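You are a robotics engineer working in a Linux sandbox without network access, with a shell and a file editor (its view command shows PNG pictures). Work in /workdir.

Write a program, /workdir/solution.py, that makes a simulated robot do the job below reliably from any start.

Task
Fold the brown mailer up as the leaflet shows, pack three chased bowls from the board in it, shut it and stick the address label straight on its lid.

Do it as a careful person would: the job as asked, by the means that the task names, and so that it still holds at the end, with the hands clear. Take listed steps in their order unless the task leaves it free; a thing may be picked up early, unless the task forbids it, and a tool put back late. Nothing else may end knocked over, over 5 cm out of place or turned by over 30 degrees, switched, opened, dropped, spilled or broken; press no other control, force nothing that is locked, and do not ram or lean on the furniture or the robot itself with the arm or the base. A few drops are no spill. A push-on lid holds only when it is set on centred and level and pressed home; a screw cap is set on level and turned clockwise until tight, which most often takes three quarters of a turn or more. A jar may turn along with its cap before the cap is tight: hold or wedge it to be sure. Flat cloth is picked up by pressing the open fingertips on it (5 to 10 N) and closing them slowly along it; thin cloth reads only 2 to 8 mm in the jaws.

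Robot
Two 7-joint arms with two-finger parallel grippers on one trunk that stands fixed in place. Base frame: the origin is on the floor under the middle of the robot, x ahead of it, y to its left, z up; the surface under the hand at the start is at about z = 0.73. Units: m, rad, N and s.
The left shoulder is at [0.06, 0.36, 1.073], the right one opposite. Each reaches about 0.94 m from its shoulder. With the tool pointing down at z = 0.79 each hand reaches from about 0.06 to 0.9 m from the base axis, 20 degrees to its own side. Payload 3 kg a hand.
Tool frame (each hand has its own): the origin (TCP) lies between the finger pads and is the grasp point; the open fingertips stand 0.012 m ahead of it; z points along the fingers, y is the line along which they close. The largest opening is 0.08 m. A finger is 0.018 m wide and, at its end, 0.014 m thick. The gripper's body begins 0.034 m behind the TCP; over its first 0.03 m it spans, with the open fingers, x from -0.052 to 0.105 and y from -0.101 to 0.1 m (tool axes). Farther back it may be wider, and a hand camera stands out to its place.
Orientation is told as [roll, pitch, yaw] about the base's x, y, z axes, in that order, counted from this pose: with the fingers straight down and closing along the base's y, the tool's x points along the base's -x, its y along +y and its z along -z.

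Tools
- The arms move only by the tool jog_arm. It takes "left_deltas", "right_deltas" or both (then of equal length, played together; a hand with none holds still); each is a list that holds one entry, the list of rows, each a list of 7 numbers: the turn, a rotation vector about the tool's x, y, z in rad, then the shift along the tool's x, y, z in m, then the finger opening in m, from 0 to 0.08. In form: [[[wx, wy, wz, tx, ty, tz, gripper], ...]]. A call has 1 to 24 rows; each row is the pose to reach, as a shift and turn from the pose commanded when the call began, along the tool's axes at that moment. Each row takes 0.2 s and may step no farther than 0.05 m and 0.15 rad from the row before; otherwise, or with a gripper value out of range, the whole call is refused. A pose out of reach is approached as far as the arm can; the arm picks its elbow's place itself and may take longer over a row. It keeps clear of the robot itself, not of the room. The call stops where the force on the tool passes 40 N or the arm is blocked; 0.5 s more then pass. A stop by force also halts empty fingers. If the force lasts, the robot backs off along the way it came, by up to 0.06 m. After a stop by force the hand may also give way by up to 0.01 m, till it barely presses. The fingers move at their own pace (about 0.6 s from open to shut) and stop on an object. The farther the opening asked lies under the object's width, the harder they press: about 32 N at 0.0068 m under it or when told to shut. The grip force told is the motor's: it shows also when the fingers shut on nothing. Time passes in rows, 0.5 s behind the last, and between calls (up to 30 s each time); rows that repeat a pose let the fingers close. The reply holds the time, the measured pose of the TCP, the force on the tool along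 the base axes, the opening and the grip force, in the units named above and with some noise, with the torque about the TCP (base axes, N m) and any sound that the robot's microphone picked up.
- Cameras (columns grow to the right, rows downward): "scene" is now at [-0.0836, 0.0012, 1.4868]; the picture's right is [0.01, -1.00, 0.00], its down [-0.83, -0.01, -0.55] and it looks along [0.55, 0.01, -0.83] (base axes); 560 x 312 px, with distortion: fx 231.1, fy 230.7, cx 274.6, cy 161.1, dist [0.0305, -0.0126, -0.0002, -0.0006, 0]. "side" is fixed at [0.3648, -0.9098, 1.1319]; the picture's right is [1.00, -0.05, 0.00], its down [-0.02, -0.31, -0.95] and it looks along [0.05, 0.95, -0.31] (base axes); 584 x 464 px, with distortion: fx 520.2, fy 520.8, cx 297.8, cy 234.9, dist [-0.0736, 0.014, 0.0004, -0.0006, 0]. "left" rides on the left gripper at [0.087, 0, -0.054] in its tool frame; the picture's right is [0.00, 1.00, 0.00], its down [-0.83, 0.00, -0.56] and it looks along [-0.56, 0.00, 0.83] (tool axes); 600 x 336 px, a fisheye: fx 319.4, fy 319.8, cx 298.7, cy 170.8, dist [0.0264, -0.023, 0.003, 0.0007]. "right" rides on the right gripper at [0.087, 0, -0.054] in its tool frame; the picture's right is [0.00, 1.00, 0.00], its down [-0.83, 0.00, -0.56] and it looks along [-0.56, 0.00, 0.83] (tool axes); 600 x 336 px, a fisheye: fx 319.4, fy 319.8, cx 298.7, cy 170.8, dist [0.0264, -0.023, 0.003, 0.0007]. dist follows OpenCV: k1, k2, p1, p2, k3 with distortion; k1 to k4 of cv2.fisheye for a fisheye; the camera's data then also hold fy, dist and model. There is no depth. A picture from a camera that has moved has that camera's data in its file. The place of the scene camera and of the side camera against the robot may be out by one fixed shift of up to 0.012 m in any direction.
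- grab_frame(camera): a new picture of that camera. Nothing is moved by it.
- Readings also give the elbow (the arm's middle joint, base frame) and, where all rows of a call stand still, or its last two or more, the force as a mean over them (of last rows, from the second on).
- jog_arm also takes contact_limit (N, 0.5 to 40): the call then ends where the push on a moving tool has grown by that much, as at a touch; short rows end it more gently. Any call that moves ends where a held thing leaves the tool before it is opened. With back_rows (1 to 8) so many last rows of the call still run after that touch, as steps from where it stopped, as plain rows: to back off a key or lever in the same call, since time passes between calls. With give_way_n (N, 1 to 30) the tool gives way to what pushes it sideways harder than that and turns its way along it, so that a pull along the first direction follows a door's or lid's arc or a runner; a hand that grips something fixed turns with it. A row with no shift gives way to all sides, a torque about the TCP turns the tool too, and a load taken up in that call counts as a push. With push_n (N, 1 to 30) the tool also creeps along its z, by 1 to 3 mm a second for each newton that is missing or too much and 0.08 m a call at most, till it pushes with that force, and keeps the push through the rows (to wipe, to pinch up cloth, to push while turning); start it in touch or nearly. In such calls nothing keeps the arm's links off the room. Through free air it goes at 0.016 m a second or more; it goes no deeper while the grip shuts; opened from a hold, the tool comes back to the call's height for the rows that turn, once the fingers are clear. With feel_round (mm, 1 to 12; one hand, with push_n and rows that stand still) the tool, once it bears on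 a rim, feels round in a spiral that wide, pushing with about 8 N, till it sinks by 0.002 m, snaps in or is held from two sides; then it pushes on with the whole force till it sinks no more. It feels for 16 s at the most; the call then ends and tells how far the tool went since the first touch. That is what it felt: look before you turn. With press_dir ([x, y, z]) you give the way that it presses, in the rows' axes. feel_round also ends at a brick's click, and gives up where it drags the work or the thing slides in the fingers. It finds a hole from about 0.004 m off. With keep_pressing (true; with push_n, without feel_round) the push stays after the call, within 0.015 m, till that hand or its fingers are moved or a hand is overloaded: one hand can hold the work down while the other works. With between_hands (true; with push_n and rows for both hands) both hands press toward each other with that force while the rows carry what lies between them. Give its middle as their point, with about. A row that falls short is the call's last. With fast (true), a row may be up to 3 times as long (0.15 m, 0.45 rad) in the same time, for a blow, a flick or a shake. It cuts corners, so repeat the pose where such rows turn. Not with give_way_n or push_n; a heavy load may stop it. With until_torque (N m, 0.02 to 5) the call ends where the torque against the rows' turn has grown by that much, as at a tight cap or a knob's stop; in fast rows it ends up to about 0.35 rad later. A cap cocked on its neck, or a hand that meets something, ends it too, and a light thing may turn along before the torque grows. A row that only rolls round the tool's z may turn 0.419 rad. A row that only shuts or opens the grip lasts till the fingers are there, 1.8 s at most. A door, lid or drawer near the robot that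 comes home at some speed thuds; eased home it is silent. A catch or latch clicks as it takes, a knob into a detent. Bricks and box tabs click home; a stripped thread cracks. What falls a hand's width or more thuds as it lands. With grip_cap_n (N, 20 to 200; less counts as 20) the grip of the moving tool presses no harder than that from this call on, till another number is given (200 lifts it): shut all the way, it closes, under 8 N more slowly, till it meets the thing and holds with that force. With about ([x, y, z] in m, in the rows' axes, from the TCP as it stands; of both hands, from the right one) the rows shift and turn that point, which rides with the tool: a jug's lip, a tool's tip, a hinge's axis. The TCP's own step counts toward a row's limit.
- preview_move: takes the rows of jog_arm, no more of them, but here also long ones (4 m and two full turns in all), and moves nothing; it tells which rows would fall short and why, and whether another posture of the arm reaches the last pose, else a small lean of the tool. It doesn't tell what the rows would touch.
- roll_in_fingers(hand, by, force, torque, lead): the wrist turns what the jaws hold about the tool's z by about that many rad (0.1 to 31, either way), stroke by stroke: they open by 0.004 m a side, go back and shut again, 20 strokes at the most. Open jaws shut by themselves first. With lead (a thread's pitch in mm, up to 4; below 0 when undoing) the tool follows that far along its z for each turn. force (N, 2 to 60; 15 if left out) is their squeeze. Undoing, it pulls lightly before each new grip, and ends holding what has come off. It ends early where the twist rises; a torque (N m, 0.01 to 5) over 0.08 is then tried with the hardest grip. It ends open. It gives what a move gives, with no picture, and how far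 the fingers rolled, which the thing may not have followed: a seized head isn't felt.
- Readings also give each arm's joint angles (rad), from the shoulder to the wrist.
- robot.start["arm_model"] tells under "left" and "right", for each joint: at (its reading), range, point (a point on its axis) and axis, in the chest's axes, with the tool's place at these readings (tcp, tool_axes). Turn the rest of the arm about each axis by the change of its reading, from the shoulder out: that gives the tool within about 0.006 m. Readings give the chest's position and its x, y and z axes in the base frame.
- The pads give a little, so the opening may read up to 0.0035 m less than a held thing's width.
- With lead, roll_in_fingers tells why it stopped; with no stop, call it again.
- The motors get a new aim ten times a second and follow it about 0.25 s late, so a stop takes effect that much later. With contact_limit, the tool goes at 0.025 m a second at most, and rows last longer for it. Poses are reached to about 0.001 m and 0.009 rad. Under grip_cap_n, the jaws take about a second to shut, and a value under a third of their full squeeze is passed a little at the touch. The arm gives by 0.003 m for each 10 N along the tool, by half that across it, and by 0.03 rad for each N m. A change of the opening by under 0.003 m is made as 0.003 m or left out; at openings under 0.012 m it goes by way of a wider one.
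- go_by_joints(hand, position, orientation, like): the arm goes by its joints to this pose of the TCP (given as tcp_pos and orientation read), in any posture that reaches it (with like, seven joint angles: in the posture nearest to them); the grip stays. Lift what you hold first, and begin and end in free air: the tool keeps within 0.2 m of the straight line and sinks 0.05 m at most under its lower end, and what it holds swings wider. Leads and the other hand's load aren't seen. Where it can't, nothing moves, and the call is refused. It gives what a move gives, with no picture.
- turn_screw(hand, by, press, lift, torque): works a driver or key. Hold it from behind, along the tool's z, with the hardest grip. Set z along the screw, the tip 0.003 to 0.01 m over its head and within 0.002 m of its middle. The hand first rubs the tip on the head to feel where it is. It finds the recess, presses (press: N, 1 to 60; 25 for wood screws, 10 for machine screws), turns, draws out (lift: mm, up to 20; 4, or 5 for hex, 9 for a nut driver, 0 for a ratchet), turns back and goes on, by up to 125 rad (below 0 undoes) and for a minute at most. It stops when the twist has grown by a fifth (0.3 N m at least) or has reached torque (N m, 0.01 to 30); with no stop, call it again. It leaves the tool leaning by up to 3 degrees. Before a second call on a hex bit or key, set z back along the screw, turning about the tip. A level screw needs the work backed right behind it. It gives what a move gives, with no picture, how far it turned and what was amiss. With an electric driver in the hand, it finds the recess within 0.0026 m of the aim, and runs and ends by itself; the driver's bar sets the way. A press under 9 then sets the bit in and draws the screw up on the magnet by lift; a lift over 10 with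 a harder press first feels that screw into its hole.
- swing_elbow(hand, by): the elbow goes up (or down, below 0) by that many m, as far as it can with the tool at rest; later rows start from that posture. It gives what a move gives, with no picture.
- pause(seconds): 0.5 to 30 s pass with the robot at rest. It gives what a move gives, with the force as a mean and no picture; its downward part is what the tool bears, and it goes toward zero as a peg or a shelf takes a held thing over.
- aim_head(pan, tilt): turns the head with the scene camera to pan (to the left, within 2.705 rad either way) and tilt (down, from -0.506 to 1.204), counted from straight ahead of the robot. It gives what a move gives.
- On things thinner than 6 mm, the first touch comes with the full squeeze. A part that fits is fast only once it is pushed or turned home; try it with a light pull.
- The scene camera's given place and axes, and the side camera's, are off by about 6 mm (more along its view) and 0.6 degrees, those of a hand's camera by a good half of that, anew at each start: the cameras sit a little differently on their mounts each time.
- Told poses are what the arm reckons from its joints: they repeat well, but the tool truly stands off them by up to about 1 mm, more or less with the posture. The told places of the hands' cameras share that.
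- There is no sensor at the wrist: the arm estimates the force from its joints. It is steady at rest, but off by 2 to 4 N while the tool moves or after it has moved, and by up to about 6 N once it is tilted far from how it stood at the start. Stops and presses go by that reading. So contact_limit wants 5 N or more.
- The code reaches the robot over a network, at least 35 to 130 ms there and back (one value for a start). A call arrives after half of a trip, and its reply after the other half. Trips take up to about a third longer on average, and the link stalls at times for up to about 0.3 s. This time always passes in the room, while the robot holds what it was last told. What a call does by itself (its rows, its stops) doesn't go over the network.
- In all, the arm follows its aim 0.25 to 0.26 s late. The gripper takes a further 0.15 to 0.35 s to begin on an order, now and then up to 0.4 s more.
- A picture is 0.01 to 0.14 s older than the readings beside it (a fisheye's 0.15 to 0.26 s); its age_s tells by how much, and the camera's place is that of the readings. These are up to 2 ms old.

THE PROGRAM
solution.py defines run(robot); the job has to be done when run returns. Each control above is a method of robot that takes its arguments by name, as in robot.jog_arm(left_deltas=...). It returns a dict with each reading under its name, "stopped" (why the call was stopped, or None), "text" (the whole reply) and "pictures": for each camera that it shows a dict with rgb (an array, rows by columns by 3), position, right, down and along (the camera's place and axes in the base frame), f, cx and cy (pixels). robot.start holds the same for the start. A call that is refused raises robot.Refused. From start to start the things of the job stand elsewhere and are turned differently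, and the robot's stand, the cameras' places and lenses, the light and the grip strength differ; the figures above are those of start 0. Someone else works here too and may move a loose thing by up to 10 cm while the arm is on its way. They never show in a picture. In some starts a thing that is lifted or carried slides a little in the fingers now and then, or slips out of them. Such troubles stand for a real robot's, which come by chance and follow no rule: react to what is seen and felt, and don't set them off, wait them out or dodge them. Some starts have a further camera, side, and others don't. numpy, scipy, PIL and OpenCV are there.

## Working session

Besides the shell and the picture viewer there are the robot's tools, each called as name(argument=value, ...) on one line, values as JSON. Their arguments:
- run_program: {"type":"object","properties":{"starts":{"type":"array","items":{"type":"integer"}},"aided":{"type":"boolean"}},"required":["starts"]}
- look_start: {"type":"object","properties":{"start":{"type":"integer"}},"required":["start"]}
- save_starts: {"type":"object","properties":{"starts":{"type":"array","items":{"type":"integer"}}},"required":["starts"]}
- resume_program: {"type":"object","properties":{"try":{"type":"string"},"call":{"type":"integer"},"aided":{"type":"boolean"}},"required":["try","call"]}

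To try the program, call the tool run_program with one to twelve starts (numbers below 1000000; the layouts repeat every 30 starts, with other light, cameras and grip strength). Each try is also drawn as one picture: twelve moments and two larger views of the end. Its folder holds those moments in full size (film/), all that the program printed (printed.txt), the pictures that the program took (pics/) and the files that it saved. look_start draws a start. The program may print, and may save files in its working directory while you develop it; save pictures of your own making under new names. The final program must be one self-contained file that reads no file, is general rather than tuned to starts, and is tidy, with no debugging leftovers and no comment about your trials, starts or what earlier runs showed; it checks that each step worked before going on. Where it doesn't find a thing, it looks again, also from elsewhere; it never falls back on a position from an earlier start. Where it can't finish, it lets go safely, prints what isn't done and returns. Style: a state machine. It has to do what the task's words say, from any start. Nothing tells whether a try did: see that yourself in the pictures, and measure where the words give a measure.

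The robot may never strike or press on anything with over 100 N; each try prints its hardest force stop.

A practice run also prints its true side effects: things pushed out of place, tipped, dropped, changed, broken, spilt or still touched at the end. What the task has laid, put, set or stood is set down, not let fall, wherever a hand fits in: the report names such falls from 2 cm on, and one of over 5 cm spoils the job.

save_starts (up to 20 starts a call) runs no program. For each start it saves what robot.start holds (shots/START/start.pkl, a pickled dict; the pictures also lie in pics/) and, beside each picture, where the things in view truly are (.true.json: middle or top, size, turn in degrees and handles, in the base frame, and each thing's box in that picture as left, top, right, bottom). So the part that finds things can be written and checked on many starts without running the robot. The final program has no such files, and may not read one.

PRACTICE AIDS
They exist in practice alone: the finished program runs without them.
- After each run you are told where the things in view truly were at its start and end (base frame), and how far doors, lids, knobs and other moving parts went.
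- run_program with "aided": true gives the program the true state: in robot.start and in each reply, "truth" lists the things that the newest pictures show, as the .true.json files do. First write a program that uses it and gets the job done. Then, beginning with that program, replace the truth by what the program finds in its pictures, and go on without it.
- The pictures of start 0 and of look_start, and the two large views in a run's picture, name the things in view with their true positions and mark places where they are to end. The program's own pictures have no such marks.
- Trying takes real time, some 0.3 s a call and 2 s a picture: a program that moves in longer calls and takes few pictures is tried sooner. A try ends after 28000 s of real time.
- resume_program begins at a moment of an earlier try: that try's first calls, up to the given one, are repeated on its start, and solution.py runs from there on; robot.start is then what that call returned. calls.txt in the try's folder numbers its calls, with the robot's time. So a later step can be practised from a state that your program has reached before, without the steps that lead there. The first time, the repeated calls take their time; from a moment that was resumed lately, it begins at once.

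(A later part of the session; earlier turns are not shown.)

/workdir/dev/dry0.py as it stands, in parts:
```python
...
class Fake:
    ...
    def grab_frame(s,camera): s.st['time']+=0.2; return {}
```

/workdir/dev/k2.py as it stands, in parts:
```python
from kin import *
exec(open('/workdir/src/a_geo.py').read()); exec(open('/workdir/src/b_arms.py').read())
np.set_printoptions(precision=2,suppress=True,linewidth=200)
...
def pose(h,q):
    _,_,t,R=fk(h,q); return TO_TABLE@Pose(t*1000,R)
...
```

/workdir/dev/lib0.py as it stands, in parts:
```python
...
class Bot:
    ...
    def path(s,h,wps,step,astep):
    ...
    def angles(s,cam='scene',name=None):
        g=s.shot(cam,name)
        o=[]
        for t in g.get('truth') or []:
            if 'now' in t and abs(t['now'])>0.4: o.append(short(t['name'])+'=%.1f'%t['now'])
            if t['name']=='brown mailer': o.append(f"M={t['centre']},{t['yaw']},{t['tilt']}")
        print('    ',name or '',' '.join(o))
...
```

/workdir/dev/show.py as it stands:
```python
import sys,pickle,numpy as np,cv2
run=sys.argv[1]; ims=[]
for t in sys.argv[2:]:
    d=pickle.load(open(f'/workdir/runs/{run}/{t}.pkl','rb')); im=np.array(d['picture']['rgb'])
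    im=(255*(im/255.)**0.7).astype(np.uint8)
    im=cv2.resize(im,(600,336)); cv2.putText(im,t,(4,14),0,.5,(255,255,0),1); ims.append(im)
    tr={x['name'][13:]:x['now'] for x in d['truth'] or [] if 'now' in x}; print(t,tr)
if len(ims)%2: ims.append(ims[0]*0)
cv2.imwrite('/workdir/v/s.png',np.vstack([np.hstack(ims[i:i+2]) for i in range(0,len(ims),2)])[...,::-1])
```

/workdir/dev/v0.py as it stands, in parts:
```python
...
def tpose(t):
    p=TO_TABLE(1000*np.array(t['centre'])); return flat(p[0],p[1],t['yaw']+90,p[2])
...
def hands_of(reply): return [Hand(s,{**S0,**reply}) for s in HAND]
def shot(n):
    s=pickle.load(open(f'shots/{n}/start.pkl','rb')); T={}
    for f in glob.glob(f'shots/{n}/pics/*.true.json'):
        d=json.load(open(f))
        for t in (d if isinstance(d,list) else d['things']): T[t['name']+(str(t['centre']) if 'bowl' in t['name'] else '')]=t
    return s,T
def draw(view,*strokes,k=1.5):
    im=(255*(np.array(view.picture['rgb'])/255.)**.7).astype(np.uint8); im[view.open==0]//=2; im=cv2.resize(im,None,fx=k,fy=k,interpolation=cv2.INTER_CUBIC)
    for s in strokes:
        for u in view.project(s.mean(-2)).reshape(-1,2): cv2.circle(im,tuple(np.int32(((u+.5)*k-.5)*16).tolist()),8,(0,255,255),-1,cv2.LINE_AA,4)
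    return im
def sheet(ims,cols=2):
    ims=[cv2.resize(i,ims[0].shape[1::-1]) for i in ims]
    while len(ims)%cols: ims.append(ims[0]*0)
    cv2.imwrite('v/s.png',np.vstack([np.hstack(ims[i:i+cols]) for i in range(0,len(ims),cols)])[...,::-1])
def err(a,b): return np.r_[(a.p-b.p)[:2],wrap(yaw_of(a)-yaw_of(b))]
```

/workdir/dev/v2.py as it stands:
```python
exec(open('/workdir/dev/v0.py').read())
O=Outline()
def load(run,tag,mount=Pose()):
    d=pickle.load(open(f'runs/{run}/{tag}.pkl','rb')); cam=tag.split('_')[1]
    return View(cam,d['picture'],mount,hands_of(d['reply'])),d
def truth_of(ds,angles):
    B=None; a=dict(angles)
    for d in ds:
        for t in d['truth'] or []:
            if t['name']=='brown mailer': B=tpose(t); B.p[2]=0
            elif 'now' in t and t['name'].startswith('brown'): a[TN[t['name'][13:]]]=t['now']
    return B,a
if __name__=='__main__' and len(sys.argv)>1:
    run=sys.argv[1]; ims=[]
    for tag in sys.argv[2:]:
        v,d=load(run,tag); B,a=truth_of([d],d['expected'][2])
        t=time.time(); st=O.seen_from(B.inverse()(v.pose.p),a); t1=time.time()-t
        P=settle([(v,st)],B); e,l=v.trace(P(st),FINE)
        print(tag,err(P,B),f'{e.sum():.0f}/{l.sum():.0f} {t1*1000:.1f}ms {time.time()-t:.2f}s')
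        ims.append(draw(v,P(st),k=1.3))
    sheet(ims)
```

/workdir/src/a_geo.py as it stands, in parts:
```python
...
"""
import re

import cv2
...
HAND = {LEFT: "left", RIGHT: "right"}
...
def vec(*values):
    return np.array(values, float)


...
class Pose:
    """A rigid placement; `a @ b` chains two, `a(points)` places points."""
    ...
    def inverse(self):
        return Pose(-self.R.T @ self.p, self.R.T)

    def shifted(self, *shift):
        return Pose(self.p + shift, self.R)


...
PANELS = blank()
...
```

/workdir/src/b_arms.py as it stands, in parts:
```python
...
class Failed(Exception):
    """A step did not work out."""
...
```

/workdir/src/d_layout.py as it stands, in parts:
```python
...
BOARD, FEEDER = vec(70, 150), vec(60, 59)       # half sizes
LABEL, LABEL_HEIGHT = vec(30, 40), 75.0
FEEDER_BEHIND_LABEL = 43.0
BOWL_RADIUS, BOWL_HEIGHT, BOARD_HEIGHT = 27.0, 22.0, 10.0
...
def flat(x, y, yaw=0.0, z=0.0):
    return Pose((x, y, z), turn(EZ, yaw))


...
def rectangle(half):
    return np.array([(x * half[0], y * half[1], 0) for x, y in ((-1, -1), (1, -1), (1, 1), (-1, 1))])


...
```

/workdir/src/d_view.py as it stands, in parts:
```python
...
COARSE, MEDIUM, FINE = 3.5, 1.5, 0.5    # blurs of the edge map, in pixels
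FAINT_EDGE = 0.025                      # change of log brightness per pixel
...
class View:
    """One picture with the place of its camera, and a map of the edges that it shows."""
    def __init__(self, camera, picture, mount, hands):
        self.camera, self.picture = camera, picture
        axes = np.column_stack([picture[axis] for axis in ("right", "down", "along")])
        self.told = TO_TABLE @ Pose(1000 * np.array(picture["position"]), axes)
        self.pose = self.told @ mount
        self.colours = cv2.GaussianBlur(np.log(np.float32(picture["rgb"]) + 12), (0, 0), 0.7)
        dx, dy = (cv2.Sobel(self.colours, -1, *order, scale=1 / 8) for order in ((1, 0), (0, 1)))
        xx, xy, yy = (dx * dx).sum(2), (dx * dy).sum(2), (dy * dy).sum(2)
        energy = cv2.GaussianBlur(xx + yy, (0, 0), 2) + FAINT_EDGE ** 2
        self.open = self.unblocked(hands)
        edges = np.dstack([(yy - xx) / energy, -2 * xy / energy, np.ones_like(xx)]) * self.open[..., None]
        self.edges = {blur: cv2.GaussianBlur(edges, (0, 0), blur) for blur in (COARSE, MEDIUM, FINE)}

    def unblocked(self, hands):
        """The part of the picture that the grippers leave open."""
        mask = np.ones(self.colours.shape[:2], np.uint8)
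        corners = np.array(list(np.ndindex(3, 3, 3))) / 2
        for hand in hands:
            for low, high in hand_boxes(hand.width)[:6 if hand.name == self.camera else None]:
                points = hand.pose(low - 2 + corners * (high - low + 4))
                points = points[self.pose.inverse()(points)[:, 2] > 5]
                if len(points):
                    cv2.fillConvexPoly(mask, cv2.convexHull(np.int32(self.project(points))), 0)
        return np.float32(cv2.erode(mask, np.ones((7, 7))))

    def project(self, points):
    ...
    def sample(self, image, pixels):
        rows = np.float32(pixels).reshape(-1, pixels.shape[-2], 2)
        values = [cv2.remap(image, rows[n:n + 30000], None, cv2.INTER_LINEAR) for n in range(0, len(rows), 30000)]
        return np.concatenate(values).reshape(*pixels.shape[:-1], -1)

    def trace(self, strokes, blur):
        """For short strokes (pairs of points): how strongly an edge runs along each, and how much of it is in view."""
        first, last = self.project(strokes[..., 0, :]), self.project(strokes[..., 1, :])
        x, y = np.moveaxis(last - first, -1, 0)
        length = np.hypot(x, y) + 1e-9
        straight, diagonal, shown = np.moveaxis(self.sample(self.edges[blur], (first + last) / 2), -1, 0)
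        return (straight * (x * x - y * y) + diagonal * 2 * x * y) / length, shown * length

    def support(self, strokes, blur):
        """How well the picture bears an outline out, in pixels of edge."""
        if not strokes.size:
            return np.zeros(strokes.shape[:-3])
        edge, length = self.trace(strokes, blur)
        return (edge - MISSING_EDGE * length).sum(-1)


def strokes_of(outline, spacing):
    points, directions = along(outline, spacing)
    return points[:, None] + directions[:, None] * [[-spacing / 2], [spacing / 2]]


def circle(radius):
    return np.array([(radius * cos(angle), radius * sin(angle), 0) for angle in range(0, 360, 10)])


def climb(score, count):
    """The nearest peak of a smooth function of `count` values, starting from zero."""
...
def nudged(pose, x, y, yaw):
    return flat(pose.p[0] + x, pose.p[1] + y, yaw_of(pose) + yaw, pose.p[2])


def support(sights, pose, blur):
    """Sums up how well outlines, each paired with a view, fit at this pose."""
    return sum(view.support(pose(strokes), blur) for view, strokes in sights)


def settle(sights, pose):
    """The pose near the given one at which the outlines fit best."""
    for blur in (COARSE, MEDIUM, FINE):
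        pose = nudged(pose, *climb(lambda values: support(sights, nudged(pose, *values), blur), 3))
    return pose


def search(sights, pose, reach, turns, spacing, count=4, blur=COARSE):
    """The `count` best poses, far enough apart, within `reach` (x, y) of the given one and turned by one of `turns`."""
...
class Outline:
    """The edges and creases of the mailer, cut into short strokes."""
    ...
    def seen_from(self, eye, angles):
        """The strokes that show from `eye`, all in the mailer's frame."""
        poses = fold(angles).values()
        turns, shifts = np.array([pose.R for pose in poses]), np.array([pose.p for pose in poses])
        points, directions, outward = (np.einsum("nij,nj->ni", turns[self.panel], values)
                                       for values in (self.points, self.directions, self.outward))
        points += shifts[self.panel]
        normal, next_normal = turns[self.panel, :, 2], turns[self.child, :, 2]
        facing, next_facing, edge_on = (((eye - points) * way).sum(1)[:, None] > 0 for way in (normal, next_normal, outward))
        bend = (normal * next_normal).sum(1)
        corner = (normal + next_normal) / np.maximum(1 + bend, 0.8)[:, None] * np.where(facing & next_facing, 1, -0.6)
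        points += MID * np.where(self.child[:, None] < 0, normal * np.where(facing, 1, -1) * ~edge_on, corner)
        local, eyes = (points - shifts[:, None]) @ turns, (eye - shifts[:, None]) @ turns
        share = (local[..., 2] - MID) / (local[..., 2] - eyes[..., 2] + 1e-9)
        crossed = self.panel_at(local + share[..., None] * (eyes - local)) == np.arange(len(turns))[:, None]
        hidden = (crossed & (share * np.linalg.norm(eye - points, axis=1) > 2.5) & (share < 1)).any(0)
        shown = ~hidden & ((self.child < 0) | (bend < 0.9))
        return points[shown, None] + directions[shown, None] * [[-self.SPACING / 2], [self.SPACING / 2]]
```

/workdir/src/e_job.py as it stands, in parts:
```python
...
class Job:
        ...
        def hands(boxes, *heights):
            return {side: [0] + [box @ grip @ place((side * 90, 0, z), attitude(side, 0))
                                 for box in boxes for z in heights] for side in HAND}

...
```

```bash
cd /workdir; cat > src/d_scene.py <<'EOF'


# ---------------------------------------------------------------- seeing

MOUNT_PLAY = vec(3, 3, 3, 0.35, 0.35, 0.35)     # how far a hand's camera may sit off its told place and axes
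CLEARLY_SEEN = 0.5                              # share of an outline along which edges must run
BOWL_RIM = strokes_of(circle(BOWL_RADIUS - 1), 4)
BOWL_SEATS = [vec(0, y, BOWL_HEIGHT) for y in (-95, 0, 95)]
LADEN_BOARD = np.vstack([strokes_of(rectangle(BOARD), 4)] + [BOWL_RIM + seat for seat in BOWL_SEATS])
LABEL_RIM = strokes_of(rectangle(LABEL), 3)


def clearness(sights, pose):
    """The share of the outlines in view along which the pictures show an edge."""
    edge, length = np.sum([[values.sum() for values in view.trace(pose(strokes), FINE)] for view, strokes in sights], 0)
    return edge / (length + 30)


def locate(sights, near, reach, turns, spacing, blur=COARSE):
    """The best pose within reach for outlines that are each paired with a view, or None if none fits."""
    poses = [settle(sights, pose) for pose in [near] + search(sights, near, reach, turns, spacing, blur=blur)]
    best = max(poses, key=lambda pose: support(sights, pose, FINE))
    return best if clearness(sights, best) > CLEARLY_SEEN else None


def in_all(views, strokes):
    return [(view, strokes) for view in views]


class Scene(Layout):
    """Keeps the layout up to date from pictures."""

    def __init__(self, arms):
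        super().__init__()
        self.arms, self.outline = arms, Outline()
        self.mounts = {camera: Pose() for camera in ("scene", *HAND.values())}

    def view(self, camera):
        picture = self.arms.robot.grab_frame(camera=camera)["pictures"][camera]
        return View(camera, picture, self.mounts[camera], self.arms.hands.values())

    def views(self, *sides):
        self.arms.wait(0.5)
        return [self.view(HAND[side]) for side in sides]

    def sights(self, views, angles):
        return [(view, self.outline.seen_from(self.box.inverse()(view.pose.p), angles)) for view in views]

    # ---- the first look round

    def find_blank(self):
        """Finds the flat blank roughly with the head's camera, and returns the view."""
        self.arms.read(self.arms.robot.aim_head(pan=0, tilt=0.9))
        self.arms.wait(0.5)
        view, self.box = self.view("scene"), flat(0, 520)
        self.box = locate(self.sights([view], {}), self.box, (200, 230), np.arange(-180, 180, 6), 12, MEDIUM)
        if not self.box:
            raise Failed("the blank is not to be seen")
        return view

    def take_stock(self, overview, views):
        """Finds all things from an overview and from views of the hands' cameras, which it calibrates."""
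        rough = self.box
        self.box = locate(self.sights(views, {}), rough, (120, 120), np.arange(-12, 13, 3), 10) or rough
        self.calibrate(views)
        if any(clearness([sight], self.box) < CLEARLY_SEEN for sight in self.sights(views, {})):
            raise Failed("the views of the blank do not agree")
        overview.pose = self.box @ rough.inverse() @ overview.pose
        self.mounts["scene"] = overview.told.inverse() @ overview.pose
        self.edge = self.find_edge(views)
        views = [overview, *views]
        self.board = locate(in_all(views, LADEN_BOARD), flat(-360, self.edge + 200, 0, BOARD_HEIGHT),
                            (170, 170), np.arange(-90, 90, 5), 8)
        label = locate(in_all([view.of_white() for view in views], LABEL_RIM),
                       flat(320, self.edge + 150, 0, LABEL_HEIGHT), (170, 170), np.arange(-90, 90, 10), 8)
        if not (self.board and label):
            raise Failed("the board or the label is not to be seen")
        self.bowls = list(self.board(BOWL_SEATS))
        self.set_label(label)
        self.surveyed = True

    def set_label(self, label):
        self.label, self.feeder = label, label @ Pose((0, FEEDER_BEHIND_LABEL, 0))

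    def calibrate(self, views):
        """Fits the blank's pose together with how the hands' cameras truly sit on their mounts."""
        sights, start = self.sights(views, {}), self.box

        def fit(values, blur):
            self.box = nudged(start, *values[:3] * (1, 1, 0.4))
            play = values[3:].reshape(2, 6) * (1, 1, 1, 0.2, 0.2, 0.2)
            for camera, offset in zip(HAND.values(), play):
                self.mounts[camera] = Pose(offset[:3], Rotation.from_rotvec(offset[3:], degrees=True).as_matrix())
            for view in views:
                view.pose = view.told @ self.mounts[view.camera]
            return support(sights, self.box, blur) - 20 * np.sum((play / MOUNT_PLAY) ** 2) * FINE / blur

        values = np.zeros(15)
        for blur in (COARSE, MEDIUM, FINE):
            values += climb(lambda change: fit(values + change, blur), len(values))
        fit(values, FINE)

    def find_edge(self, views):
        """The depth of the table's front edge: where its wood, redder than the card, begins."""
        nearest = min(self.box(panel[3])[:, 1].min() for panel in PANELS.values())
        depths = np.arange(nearest - 250, nearest + 10)
        grid = np.stack(np.meshgrid(np.arange(-240, 241, 10) + self.box.p[0], depths, 0), -1)[:, :, 0]
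        bare = shown = 0
        for view in views:
            pixels = view.project(grid)
            card = np.median(view.sample(view.colours, view.project(self.box(circle(45))))@ (1, 0, -1))
            weight = view.sample(view.open, pixels)[..., 0] * (depths < view.pose.p[1])[:, None]
            bare += (weight * (view.sample(view.colours, pixels) @ (1, 0, -1) < card - 0.08)).sum(1)
            shown += weight.sum(1)
        return depths[np.argmax(np.cumsum(2 * bare / (shown + 5) - 1 + (shown < 5)))] + 0.5

    # ---- keeping track

    def follow(self, views, worked=()):
        """Updates the mailer's pose and creases; those just worked on may be far from what is expected."""
        box = locate(self.sights(views, self.angles), self.box, (120, 120), np.arange(-18, 19, 6), 12)
        if not box:
            raise Failed("the mailer is not to be seen")
        self.box = box
        for _ in range(2):
            for name in self.hinges():
                self.angles[name] = self.best_angle(views, name, 90 if name in worked else 12)
            self.box = settle(self.sights(views, self.angles), self.box)

    def hinges(self):
        return [name for name in PANELS if name != "base" and not name.endswith(("top", "inner"))]

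    def best_angle(self, views, name, reach):
        def fit(angle, blur):
            score = support(self.sights(views, {**self.angles, name: angle}), self.box, blur)
            return score - 0.3 * abs(angle - self.angles[name])

        rough = max(self.angles[name] + np.arange(-reach, reach + 1, 3), key=lambda angle: fit(angle, MEDIUM))
        return max(rough + np.arange(-3, 4), key=lambda angle: fit(angle, FINE))
EOF
python3 - <<'EOF'
import re
s=open('/workdir/src/d_view.py').read()
old=s[s.index('        self.colours = cv2.Gauss'):s.index('    def unblocked')]
new='''        self.colours = cv2.GaussianBlur(np.log(np.float32(picture["rgb"]) + 12), (0, 0), 0.7)
        self.open = self.unblocked(hands)
        self.edges = self.edge_maps(self.colours)

    def edge_maps(self, image):
        dx, dy = (cv2.Sobel(image, -1, *order, scale=1 / 8) for order in ((1, 0), (0, 1)))
        xx, xy, yy = (dx * dx).sum(2), (dx * dy).sum(2), (dy * dy).sum(2)
        energy = cv2.GaussianBlur(xx + yy, (0, 0), 2) + FAINT_EDGE ** 2
        edges = np.dstack([(yy - xx) / energy, -2 * xy / energy, np.ones_like(xx)]) * self.open[..., None]
        return {blur: cv2.GaussianBlur(edges, (0, 0), blur) for blur in (COARSE, MEDIUM, FINE)}

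    def of_white(self):
        """The same view with nothing but the edges of white paper, whose print is wiped out."""
        blue = cv2.morphologyEx(self.colours[..., 2], cv2.MORPH_CLOSE, np.ones((5, 5)))
        paper = np.clip(blue - np.median(self.colours[..., 2][self.open > 0]), 0.5, 1.0)
        view = copy.copy(self)
        view.edges = self.edge_maps(np.dstack([paper] * 3))
        return view

'''
open('/workdir/src/d_view.py','w').write(s.replace(old,new))
s=open('/workdir/src/a_geo.py').read()
open('/workdir/src/a_geo.py','w').write(s.replace('import re\n','import copy\nimport re\n'))
EOF
cat > dev/v3.py <<'EOF'
exec(open('/workdir/dev/v2.py').read().split("if __name__")[0])
class NoArms:
    def __init__(s): s.robot=s; s.hands={}
    def read(s,r): pass
    def wait(s,t): pass
    def aim_head(s,**k): pass
run='058_start19'; sc=Scene(NoArms()); t=time.time()
sc.view=lambda c: load(run,'p01_scene')[0]
ov=sc.find_blank(); B=truth_of([load(run,'p01_scene')[1]],{})[0]; print(err(sc.box,B),time.time()-t)
vs=[load(run,f'p0{n}_{c}')[0] for n in (2,3,4) for c in HAND.values()]
sc.take_stock(ov,vs); print(err(sc.box,B),sc.edge,time.time()-t,[clearness([s],sc.box) for s in sc.sights(vs,{})])
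for c,m in sc.mounts.items(): print(c,m.p,Rotation.from_matrix(m.R).as_rotvec(degrees=True).round(2).tolist())
s,T=shot(19); print('board',err(sc.board,tpose(T['board'])),'label',err(sc.label,tpose(T['address label'])))
for n in range(5,28):
    L=[load(run,os.path.basename(f)[:-4],sc.mounts[f[:-4].split('_')[-1]]) for f in sorted(glob.glob(f'runs/{run}/p{n:02d}_*.pkl'))]
    ex=L[0][1]['expected']; B,a=truth_of([d for v,d in L],{}); t=time.time()
    sc.box=Pose(ex[0],ex[1]); sc.angles.update(ex[2])
    sc.follow([v for v,d in L],{6:['front','left front ear','right front ear'],7:['left front ear','right front ear'],12:['left outer'],16:['right outer']}.get(n,()))
    print(n,len(L),err(sc.box,B),'q%.2f'%clearness(sc.sights([v for v,d in L],sc.angles),sc.box),' '.join(f"{''.join(w[0] for w in k.split())}{sc.angles[k]:.0f}"+(f"({a[k]})" if k in a else '') for k in sc.hinges() if sc.angles[k] or a.get(k)),f'{time.time()-t:.0f}s',flush=True)
EOF
python3 dev/v3.py
```

```text
[-15.1  -9.4  -0.2] 1.3022489547729492
[ 1.8  0.1 -0. ] 413.0645585941155 15.668838262557983 [np.float64(1.434802649790382), np.float64(1.4473117273740468), np.float64(1.5195581872486401), np.float64(1.5445883354855632), np.float64(1.3833377082958067), np.float64(1.4476904189521722)]
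scene [18.5 -7.5  5.9] [0.0, -0.09, -0.11]
left [  1.3   0.1 -12.3] [-0.48, -0.04, 0.17]
right [ 2.3 -1.  -6.9] [-0.25, 0.22, -0.03]
board [ 3.  -1.2  0.1] label [ 2.2 -0.9  0.2]
5 2 [ 1.1 -0.  -0.1] q1.46 lfe1(0.0) lbe-2(0.0) lw4 rbe-2 rw4 2s
6 2 [ 1.4  0.2 -0. ] q1.23 f67(84.1) lfe-10(-7.6) lbe-1 lw2 rfe-2(-7.6) rbe-2 rw3 3s
7 2 [ 1.5  1.1 -0.3] q1.39 f95(94.6) t-1 lfe-38(-36.7) lbe-2 lo-1(0.2) rfe-36(-36.7) rbe-3 rw2 ro-1(0.1) 2s
8 2 [0.7 0.5 0.3] q1.30 f95(94.0) b22 l-1 t24 lfe-36(-36.7) lbe-3 lw1 lo0(0.2) rfe-37(-36.7) rbe-4(0.4) rw1 ro0(0.4) 2s
9 2 [1.4 1.3 0.2] q1.18 f94(94.0) b50 t3 lfe-35(-36.6) lbe0(0.1) lo0(0.2) rfe-36(-36.7) rbe0 rw-1 ro0(0.4) 2s
10 2 [ 1.3  0.5 -0.6] q1.23 f95 b85 l1(1.4) t0(1.1) lfe-36(-36.6) lbe-10 lw10(0.0) lo0(0.0) rfe-37(-36.6) rbe-12 rw0(-0.5) ro-1 2s
11 1 [ 0.9  0.2 -0.2] q1.17 f96(94.5) b82(85.0) l5(1.2) t1 lfe-36(-36.6) lbe-2 lw10 lo-1 rfe-37(-36.6) rbe-3(-11.7) rw-0(-0.5) ro-2(0.1) 1s
12 1 [-0.8 -0.7  0. ] q1.12 f94(92.3) b75(76.9) l2(0.5) t1(1.1) lfe90 lbe75 lw6 lo47 rfe-38(-36.6) rbe-12(-8.7) rw-0(-0.5) ro0(0.2) 1s
13 1 [ 0.5  0.4 -0.2] q1.11 f92(92.3) b92(89.6) l0(3.8) t1(-0.4) lfe88 lbe86(85.0) lo41 rfe-40 rbe-9(-8.7) rw-0(-0.5) ro0(0.2) 1s
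14 2 [ 0.5  1.  -0.6] q1.12 f91 b91 l1(1.5) t-0(-0.2) lfe85(89.5) lbe85 lw6(0.0) lo89(89.5) rfe-35(-36.6) rbe-3 rw-6(-0.5) ro0 2s
15 1 [ 1.5 -0.2 -0. ] q1.38 f91(90.6) b90(91.2) l2(1.3) t-0 lfe90(89.5) lbe90(89.5) lo90(89.5) rfe-36(-36.6) rbe-3 rw-2 ro0 1s
16 1 [ 1.   0.8 -0.8] q1.20 f92(90.5) b87(87.7) l0(1.2) t-0 lfe92(89.5) lbe90(89.5) lo100(89.5) rfe85(86.7) rbe83 rw-6 ro45 1s
17 2 [ 1.8  0.8 -0.5] q1.11 f90 b88 l1 t-0(-0.2) lfe84(89.5) lbe84 lw5(0.0) lo88(89.5) rfe83(89.5) rbe83 rw-2(-0.5) ro88(89.5) 2s
18 1 [-1.2 -0.5 -0.6] q1.16 f85 b90 l-1 t-0 lfe84(89.5) lbe82(89.5) lw3(0.0) lo90(89.5) rfe90 rbe90 rw-0(-0.5) ro90 1s
19 1 [0.2 0.1 0. ] q0.99 f90 b90 l2(0.5) t-0(-0.2) lfe86(89.5) lbe86(89.5) lo90(89.5) rfe98 rbe90 rw-0(-0.5) ro90 1s
20 1 [-3.7 -4.4 -2.6] q1.01 f89 b89 l0 t-0 lfe90 lbe90(89.5) lo92(89.5) rfe90 rbe90 rw-0(-0.5) ro90(89.5) 1s
21 1 [ 0.1  0.6 -0.5] q1.08 f90 b90 l0(0.5) t-0(-0.2) lfe84(89.5) lbe104(89.5) lw2(0.0) lo90(89.5) rfe98 rbe90 rw-0(-0.5) ro90 1sTraceback (most recent call last):
  File "/workdir/dev/v3.py", line 18, in <module>
    sc.follow([v for v,d in L],{6:['front','left front ear','right front ear'],7:['left front ear','right front ear'],12:['left outer'],16:['right outer']}.get(n,()))
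    ~~~~~~~~~^^^^^^^^^^^^^^^^^^^^^^^^^^^^^^^^^^^^^^^^^^^^^^^^^^^^^^^^^^^^^^^^^^^^^^^^^^^^^^^^^^^^^^^^^^^^^^^^^^^^^^^^^^^^^^^^^^^^^^^^^^^^^^^^^^^^^^^^^^^^^^^^^^^^^^^^^
  File "src/d_scene.py", line 123, in follow
    raise Failed("the mailer is not to be seen")
Failed: the mailer is not to be seen
```

```bash
cd /workdir; cat > dev/v4.py <<'EOF'
exec(open('/workdir/dev/v0.py').read())
O=Outline(); out=[]; R={}
for n in range(30):
    s,T=shot(n); B=tpose(T['brown mailer']); B.p[2]=0
    for c in HAND.values():
        v=View(c,s['pictures'][c],Pose(),hands_of(s)); st=O.seen_from(B.inverse()(v.pose.p),{})
        e,l=v.trace(B(st),FINE)
        if l.sum()<650: continue
        P=settle([(v,st)],B); x=np.zeros(6)
        def fit(x,blur):
            v.pose=v.told@Pose(x[:3],Rotation.from_rotvec(x[3:]*.2,degrees=True).as_matrix()); return v.support(P(st),blur)
        for blur in (COARSE,MEDIUM,FINE): x=x+climb(lambda d:fit(x+d,blur),6)
        fit(x,FINE); dz=(v.pose.p-v.told.p)[2]; out.append(dz); print(n,c,'len %.0f dz %.1f of %.0f'%(l.sum(),dz,v.told.p[2]),'q%.2f'%clearness([(v,st)],P),end=' | ')
print(); print(np.mean(out),np.std(out),np.median(out))
EOF
python3 dev/v4.py; python3 - <<'EOF'
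exec(open('/workdir/dev/v2.py').read().split("if __name__")[0])
M=Pose((1.3,.1,-12.3),Rotation.from_rotvec((-.48,-.04,.17),degrees=True).as_matrix())
v,d=load('058_start19','p03_left',M); B=flat(0.8,546.1); a=draw(v,B(O.seen_from(B.inverse()(v.pose.p),{})),k=3)[:,520:1700]
cv2.imwrite('v/s.png',a[...,::-1])
EOF
```

```text
0 left len 657 dz -4.0 of 352 q1.60 | 1 left len 961 dz 3.8 of 308 q1.41 | 1 right len 889 dz 4.0 of 346 q1.40 | 2 left len 1266 dz 0.9 of 359 q1.38 | 2 right len 1047 dz -5.5 of 359 q1.46 | 3 left len 681 dz 3.6 of 333 q1.45 | 3 right len 879 dz 1.2 of 386 q1.47 | 4 right len 1135 dz -2.7 of 320 q1.53 | 5 left len 926 dz 2.9 of 319 q1.46 | 5 right len 1201 dz -4.5 of 388 q1.53 | 6 left len 655 dz -2.6 of 289 q1.42 | 6 right len 881 dz -3.2 of 303 q1.57 | 7 left len 1091 dz 2.3 of 391 q1.57 | 7 right len 1015 dz 8.5 of 339 q1.37 | 8 right len 1071 dz 0.6 of 337 q1.55 | 9 left len 1221 dz -7.3 of 362 q1.33 | 9 right len 1204 dz -5.5 of 349 q1.46 | 10 left len 954 dz -3.4 of 323 q1.36 | 10 right len 772 dz 0.9 of 352 q1.54 | 11 left len 1020 dz 0.6 of 393 q1.43 | 11 right len 908 dz 1.0 of 300 q1.60 | 12 left len 893 dz 0.2 of 355 q1.42 | 12 right len 802 dz 7.2 of 318 q1.59 | 13 left len 1030 dz 0.5 of 390 q1.51 | 13 right len 923 dz 0.1 of 337 q1.43 | 14 left len 662 dz -0.3 of 358 q1.32 | 14 right len 673 dz 3.8 of 369 q1.37 | 15 left len 1146 dz 6.7 of 379 q1.45 | 15 right len 887 dz 3.3 of 329 q1.34 | 16 left len 1071 dz 1.1 of 372 q1.26 | 16 right len 1303 dz 2.4 of 357 q1.44 | 17 left len 667 dz 3.4 of 358 q1.46 | 17 right len 941 dz 3.2 of 293 q1.58 | 18 left len 1039 dz 1.8 of 316 q1.52 | 18 right len 948 dz 3.0 of 294 q1.49 | 19 left len 998 dz 10.6 of 378 q1.56 | 19 right len 1552 dz 5.5 of 316 q1.59 | 20 right len 1057 dz 4.7 of 378 q1.38 |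 21 left len 993 dz 2.5 of 334 q1.43 | 21 right len 940 dz 1.0 of 371 q1.56 | 22 left len 861 dz 7.0 of 326 q1.35 | 22 right len 965 dz -5.0 of 352 q1.60 | 23 left len 992 dz 3.4 of 298 q1.41 | 23 right len 1228 dz 0.6 of 375 q1.43 | 24 right len 1069 dz 0.3 of 316 q1.49 | 25 left len 991 dz 3.5 of 383 q1.42 | 25 right len 1053 dz -0.4 of 313 q1.53 | 26 left len 1024 dz 2.5 of 344 q1.48 | 26 right len 1237 dz -2.2 of 383 q1.40 | 27 right len 1052 dz 0.1 of 304 q1.48 | 28 left len 854 dz 2.4 of 292 q1.39 | 29 left len 983 dz 3.2 of 342 q1.44 | 29 right len 1034 dz 4.5 of 365 q1.41 | 
1.3671458017446325 3.6421076117184326 1.2291083918104846
```

View /workdir/v/s.png

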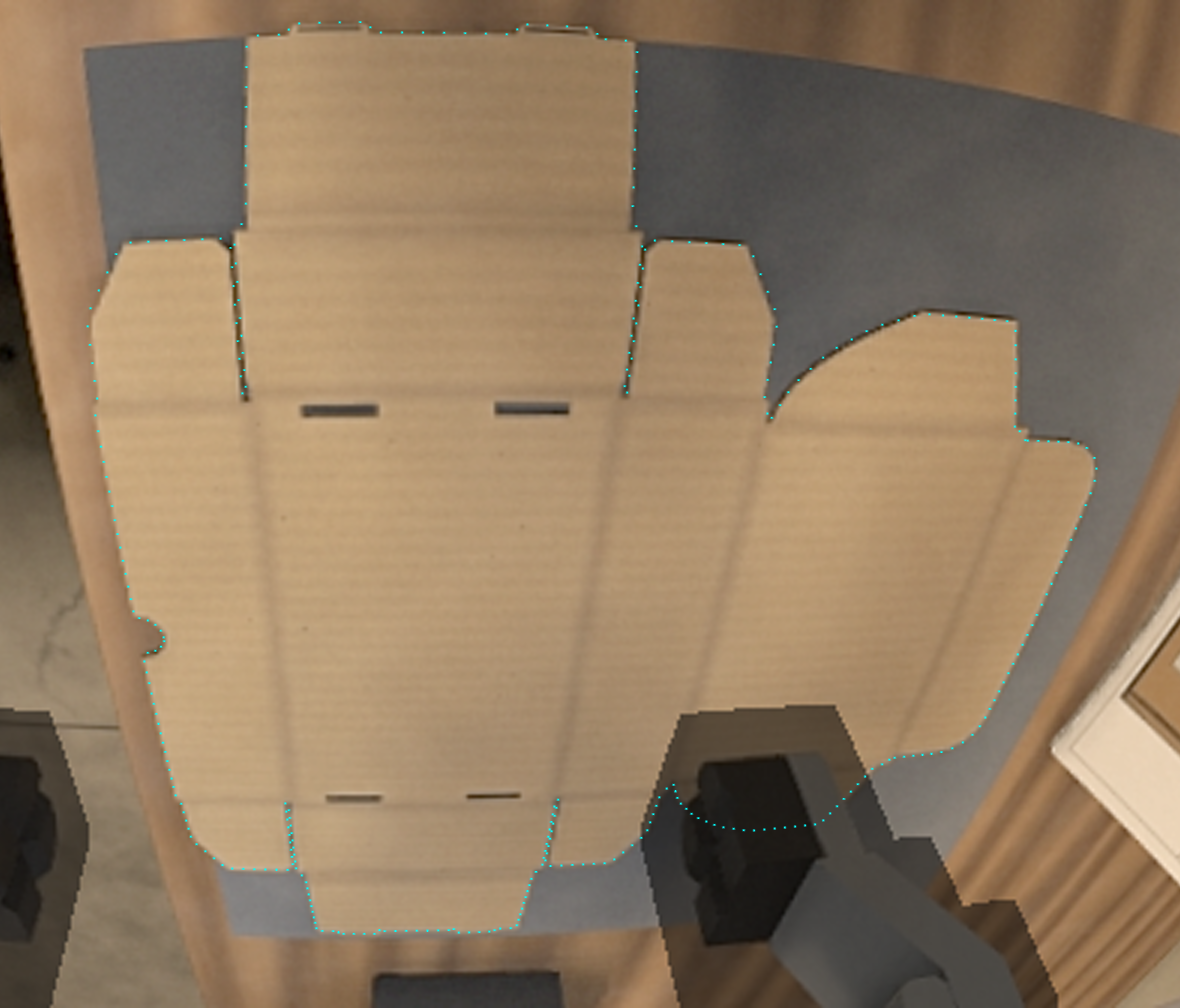

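```bash
cd /workdir; sed -i 's/^MOUNT_PLAY = vec(3, 3, 3, 0.35, 0.35, 0.35) /MOUNT_PLAY = vec(2, 2, 5, 0.35, 0.35, 0.35) /' src/d_scene.py; python3 - <<'EOF'
exec(open('/workdir/dev/v3.py').read().split("sc.take_stock")[0])
sc.box=flat(0.8,546.1)
sights=sc.sights(vs,{}); start=sc.box
def fit(values, blur,w=20):
    sc.box = nudged(start, *values[:3] * (1, 1, 0.4))
    play = values[3:].reshape(2, 6) * (1, 1, 1, 0.2, 0.2, 0.2)
    for camera, offset in zip(HAND.values(), play):
        sc.mounts[camera] = Pose(offset[:3], Rotation.from_rotvec(offset[3:], degrees=True).as_matrix())
    for view in vs: view.pose = view.told @ sc.mounts[view.camera]
    return support(sights, sc.box, blur) - w * np.sum((play / MOUNT_PLAY) ** 2) * FINE / blur
x=np.zeros(15)
for blur,w in ((COARSE,20),(MEDIUM,20),(FINE,20),(FINE,20),(FINE,5),(FINE,5),(FINE,1),(FINE,1)):
    t=time.time(); x+=climb(lambda d:fit(x+d,blur,w),15); print(blur,w,round(fit(x,blur,w)),err(sc.box,B),x[3:9],x[9:],f'{time.time()-t:.1f}')
for v,st in sights: print(err(settle([(v,st)],sc.box),sc.box))
ims=[]
for c in HAND.values():
    v,d=load(run,'p06_'+c,sc.mounts[c]); B,a=truth_of([d],{}); B=B.shifted(1.4,.2,0); print(a)
    ims.append(draw(v,B(sc.outline.seen_from(B.inverse()(v.pose.p),a))[::2],k=2)[60:600,150:1050])
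    print([ (f,round(v.support(B(sc.outline.seen_from(B.inverse()(v.pose.p),{**a,'front':f})),MEDIUM)),round(v.support(B(sc.outline.seen_from(B.inverse()(v.pose.p),{**a,'front':f,'left front ear':0,'right front ear':0})),MEDIUM))) for f in range(58,104,3)])
sheet(ims)
EOF
```

```text
[-15.1  -9.4  -0.2] 1.3199026584625244
3.5 20 1582 [ 1.8 -0.3  0. ] [  0.7   0.5 -11.8  -1.9   0.2   0.3] [ 2.1 -0.6 -6.  -0.9  1.4 -0. ] 0.5
1.5 20 5399 [1.7 0.  0. ] [  0.9   0.4 -12.5  -2.1   0.1   0.6] [ 2.1 -0.7 -6.8 -1.1  1.4 -0.1] 0.6
0.5 20 9048 [1.8 0.1 0. ] [  1.1   0.3 -12.5  -2.2  -0.    0.8] [ 1.9 -0.7 -7.  -1.1  1.3 -0.2] 0.5
0.5 20 9049 [1.8 0.1 0. ] [  1.1   0.3 -12.5  -2.2  -0.    0.8] [ 1.9 -0.7 -7.  -1.1  1.3 -0.2] 0.4
0.5 5 9235 [1.8 0.1 0. ] [  1.1   0.3 -12.5  -2.2  -0.    0.8] [ 1.9 -0.7 -7.  -1.1  1.3 -0.2] 0.2
0.5 5 9235 [1.8 0.1 0. ] [  1.1   0.3 -12.5  -2.2  -0.    0.8] [ 1.9 -0.7 -7.  -1.1  1.3 -0.2] 0.2
0.5 1 9284 [1.8 0.1 0. ] [  1.1   0.3 -12.5  -2.2  -0.    0.8] [ 1.9 -0.7 -7.  -1.1  1.3 -0.2] 0.2
0.5 1 9284 [1.8 0.1 0. ] [  1.1   0.3 -12.5  -2.2  -0.    0.8] [ 1.9 -0.7 -7.  -1.1  1.3 -0.2] 0.2
[ 0.3 -0.  -0.1]
[-0.  -0.3  0.1]
[0.3 0.3 0.1]
[-0.3  0.5 -0.2]
[-0.5 -0.1 -0.2]
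[ 0.  -0.2  0.1]
{'right front ear': -7.6, 'left front ear': -7.6, 'right top': 0.0, 'right inner': 0.0, 'right outer': -0.0, 'front': 84.1, 'left top': 0.0, 'left outer': -0.0, 'left inner': 0.0}
[(58, 451, 441), (61, 535, 534), (64, 608, 610), (67, 568, 544), (70, 558, 565), (73, 553, 547), (76, 525, 506), (79, 509, 489), (82, 576, 526), (85, 647, 551), (88, 529, 450), (91, 453, 398), (94, 441, 397), (97, 438, 400), (100, 434, 397), (103, 428, 391)]
{'right front ear': -7.6, 'left front ear': -7.6, 'right top': 0.0, 'right inner': 0.0, 'right outer': -0.0, 'front': 84.1, 'left top': 0.0, 'left outer': -0.0, 'left inner': 0.0}
[(58, 550, 519), (61, 540, 534), (64, 589, 592), (67, 663, 645), (70, 665, 627), (73, 629, 620), (76, 604, 595), (79, 576, 569), (82, 602, 585), (85, 689, 628), (88, 613, 565), (91, 551, 517), (94, 546, 517), (97, 545, 518), (100, 535, 510), (103, 526, 505)]
```

View /workdir/v/s.png

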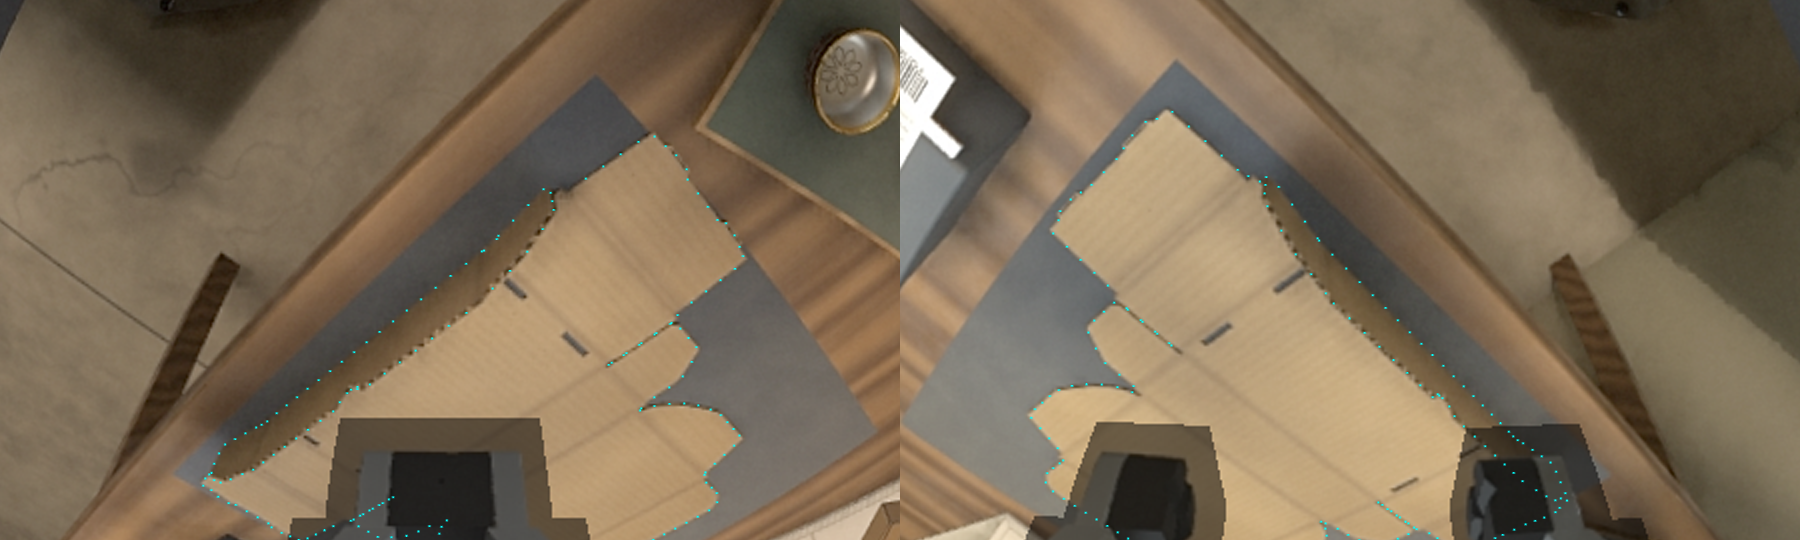

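```bash
cd /workdir; python3 - <<'EOF'
s=open('src/d_view.py').read()
old=s[s.index('        return points[shown, None] + directions[shown'):]
new='''        return self.apart(eye, points[shown], directions[shown])

    def apart(self, eye, points, directions):
        """Strokes through the points, shortened where they overlap as seen from `eye`, so that no edge counts twice."""
        distance = np.linalg.norm(points - eye, axis=1, keepdims=True)
        rays = (points - eye) / distance
        sideways = np.cross(rays, directions) + 1e-9
        size = np.linalg.norm(sideways, axis=1, keepdims=True)
        across, ahead = sideways / size @ rays.T, np.cross(sideways / size, rays) @ rays.T
        overlap = np.maximum(1 - np.abs(ahead) / (self.SPACING * size / distance).T, 0) * np.exp(-(across / 0.007) ** 2)
        half = directions * self.SPACING / 2 / np.maximum(overlap.sum(1, keepdims=True), 1)
        return np.stack([points - half, points + half], 1)
'''
open('src/d_view.py','w').write(s.replace(old,new))
s=open('src/d_scene.py').read()
old=s[s.index('        def fit(values, blur):'):s.index('    def find_edge')]
new='''        def assume(values):
            self.box = nudged(start, *values[:3] * (10, 10, 3))
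            for camera, offset in zip(HAND.values(), values[3:].reshape(2, 6) * MOUNT_PLAY):
                self.mounts[camera] = Pose(offset[:3], Rotation.from_rotvec(offset[3:], degrees=True).as_matrix())
            for view in views:
                view.pose = view.told @ self.mounts[view.camera]

        def pixels(values):
            assume(values)
            return np.concatenate([view.project(self.box(strokes)).ravel() for view, strokes in sights])

        def fit(values, blur):
            assume(values)
            return support(sights, self.box, blur) - 5 / blur * values @ values

        values = np.zeros(15)
        slopes = np.array([pixels(step) - pixels(values) for step in np.eye(15)])
        even = np.linalg.inv(np.linalg.cholesky(slopes @ slopes.T / slopes.shape[1] + 0.002 * np.eye(15)))
        for blur in (COARSE, MEDIUM, FINE):
            values += climb(lambda change: fit(values + change @ even, blur), 15) @ even
        assume(values)

'''
open('src/d_scene.py','w').write(s.replace(old,new))
s=open('dev/v3.py').read()
s=s.replace("for n in range(5,28):","for n in [n for n in range(5,28) if n not in (18,20,22)]:")
open('dev/v3.py','w').write(s)
EOF
python3 dev/v3.py
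```

```text
[-15.3  -9.4  -0.1] 1.2504560947418213
[ 1.8  0.  -0. ] 413.0100624628323 15.944844961166382 [np.float64(1.534206606105893), np.float64(1.5529218732564107), np.float64(1.5656108564055973), np.float64(1.5859475961777687), np.float64(1.4730233988916657), np.float64(1.532315172543064)]
scene [18.4 -7.4  5.8] [0.0, -0.07, -0.09]
left [  1.4   0.1 -12.5] [-0.48, -0.05, 0.16]
right [ 2.2 -0.7 -7. ] [-0.22, 0.23, -0.0]
board [ 2.9 -1.3  0.1] label [ 2.3 -0.9  0.2]
5 2 [ 1.2 -0.1 -0.1] q1.54 lfe2(0.0) lbe-2(0.0) lw3 rbe-2 rw4 3s
6 2 [ 1.5  0.3 -0. ] q1.47 f85(84.1) lfe-8(-7.6) lbe-1 lw1 rfe-8(-7.6) rbe-2 rw3 5s
7 2 [ 1.5  1.2 -0.4] q1.46 f95(94.6) t-1 lfe-38(-36.7) lbe-2 lo-1(0.2) rfe-36(-36.7) rbe-3 rw2 ro-1(0.1) 4s
8 2 [0.7 0.5 0.3] q1.35 f95(94.0) b22 l-1 t24 lfe-36(-36.7) lbe-6 lw1 lo0(0.2) rfe-37(-36.7) rbe-6(0.4) rw1 ro0(0.4) 3s
9 2 [1.4 1.3 0.2] q1.21 f94(94.0) b50 t3 lfe-35(-36.6) lbe0(0.1) lo0(0.2) rfe-36(-36.7) rbe0 rw-2 ro0(0.4) 4s
10 2 [ 1.2  0.5 -0.5] q1.27 f95 b85 l1(1.4) t0(1.1) lfe-35(-36.6) lbe-11 lw9(0.0) lo0(0.0) rfe-37(-36.6) rbe-13 rw-1(-0.5) ro-1 4s
11 1 [ 1.   0.5 -0.2] q1.18 f95(94.5) b82(85.0) l5(1.2) t1 lfe-36(-36.6) lbe-6 lw6 lo-1 rfe-35(-36.6) rbe-2(-11.7) rw-0(-0.5) ro-1(0.1) 2s
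12 1 [-0.  -0.5 -0. ] q1.11 f94(92.3) b76(76.9) l1(0.5) t1(1.1) lfe89 lbe74 lw1 lo46 rfe-38(-36.6) rbe-12(-8.7) rw-0(-0.5) ro0(0.2) 3s
13 1 [ 0.5  0.4 -0.1] q1.12 f92(92.3) b92(89.6) l0(3.8) t1(-0.4) lfe88 lbe86(85.0) lw-1(0.0) lo41 rfe-40 rbe-9(-8.7) rw-0(-0.5) ro0(0.2) 2s
14 2 [ 0.6  0.5 -0.6] q1.24 f92 b91 l1(1.5) t-0(-0.2) lfe90(89.5) lbe101 lw5(0.0) lo89(89.5) rfe-35(-36.6) rbe-11 rw-4(-0.5) ro0 4s
15 1 [ 1.6 -0.4 -0. ] q1.39 f92(90.6) b90(91.2) l2(1.3) t-0 lfe90(89.5) lbe90(89.5) lo90(89.5) rfe-36(-36.6) rbe-11 rw0 ro0 2s
16 1 [ 0.7  1.  -0.9] q1.26 f92(90.5) b86(87.7) l1(1.2) t-0 lfe90(89.5) lbe90(89.5) lo92(89.5) rfe85(86.7) rbe82 rw-4 ro45 3s
17 2 [ 1.8  0.9 -0.5] q1.26 f90 b88 l1 t-0(-0.2) lfe90(89.5) lbe90 lw5(0.0) lo88(89.5) rfe89(89.5) rbe90 rw-2(-0.5) ro88(89.5) 3s
19 1 [0.2 0.2 0.1] q1.08 f90 b90 l2(0.5) t-0(-0.2) lfe90(89.5) lbe88(89.5) lo90(89.5) rfe90 rbe90 rw-0(-0.5) ro90 2s
21 1 [ 0.2  0.7 -0.5] q1.14 f90 b90 l2(0.5) t-0(-0.2) lfe90(89.5) lbe90(89.5) lo90(89.5) rfe90 rbe90 rw-0(-0.5) ro90 2s
23 1 [-1.5  1.2 -0.5] q1.17 f90 b90 l0(0.5) t-0(-0.2) lfe90(89.5) lbe88(89.5) lw-12(0.0) lo90(89.5) rfe90 rbe90 rw-0(-0.5) ro90 2s
24 2 [ 1.2  0.6 -0.3] q1.21 f91 b90 l0 t102(102.7) lfe90(89.5) lbe100 lw2(0.0) lo88(89.5) rfe90(89.5) rbe90 rw-6(-0.5) ro88(89.5) 3s
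25 2 [ 1.7  0.3 -0.6] q1.26 f90 b88 l0 t102(102.7) lfe90(89.5) lbe100 lw91(86.9) lo88(89.5) rfe90(89.5) rbe90 rw-4(-0.5) ro88(89.5) 4s
26 2 [ 0.7  0.8 -0.1] q1.31 f91 b88 l0 t102(102.6) lfe90(89.5) lbe90 lw89(86.4) lo88(89.5) rfe90(89.5) rbe102 rw90(88.0) ro88(89.5) 4s
27 2 [ 0.8  0.  -0.1] q1.12 f90 b90 l86 t118(69.5) lfe90(89.5) lbe90 lw77(87.6) lo88(89.5) rfe90(89.5) rbe90 rw77(88.1) ro88(89.5) 3s
```

```bash
cd /workdir; ls runs/060_start19/*.pkl | xargs -n1 basename | tr '\n' ' '; cat runs/060_start19/printed.txt | cut -c1-150 | head -30; python3 dev/show.py 060_start19 p03_right p04_right p05_right p06_left p07_left p08_left p09_left p11_left p12_left p12_right >/dev/null 2>&1 || echo fail
```

```text
log.pkl p01_left.pkl p01_right.pkl p02_left.pkl p02_right.pkl p03_right.pkl p04_right.pkl p05_left.pkl p05_right.pkl p06_left.pkl p07_left.pkl p07_right.pkl p08_left.pkl p09_left.pkl p10_left.pkl p10_right.pkl    <1 t=672> M=-4,508,y1 d=0,0,0
   <2 t=696> M=-4,507,y1 d=-0,-1,0 L=[327.3  15.3  75. ] y-3.0 t0 LID=91 FW=90
   <3 t=698> M=-4,507,y1 d=0,0,0 L=[327.3  15.3  75. ] y-3.0 t0 LID=91
   <4 t=713> M=-4,507,y1 d=0,0,0 L=[327.   -3.7 127. ] y-3.0 t46 LID=91
   <5 t=720> M=-4,507,y1 d=0,0,0 L=[ 25.2  12.6 118. ] y0.0 t46 LID=91 FW=90 BW=91 L=[ 25.2  13.6 118. ] y0.0 t46
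   <6 t=722> M=-4,507,y1 d=0,0,0 L=[25.2 12.6 84. ] y0.0 t46 LID=91 FW=90 BW=91
   <7 t=728> M=-4,507,y1 d=0,0,0 L=[24.1  7.6 68. ] y0.0 t10 LID=90 FW=90 BW=91
   <8 t=731> M=-4,507,y1 d=0,0,0 L=[24.1  6.6 69. ] y0.0 t20 LID=86 FW=90 BW=91
   <9 t=734> M=-4,507,y1 d=0,0,0 L=[24.1  4.6 58. ] y0.0 t2 FW=90 LID=86 BW=91
   <10 t=735> M=-4,507,y1 d=0,0,0 L=[24.2 13.6 85. ] y0.0 t32 LID=56 FW=90
fail
```

```bash
cd /workdir; python3 dev/show.py 060_start19 p02_left p02_right p03_right p04_right p05_left p06_left p07_left p09_left >/dev/null
```

```text
(no output)
```

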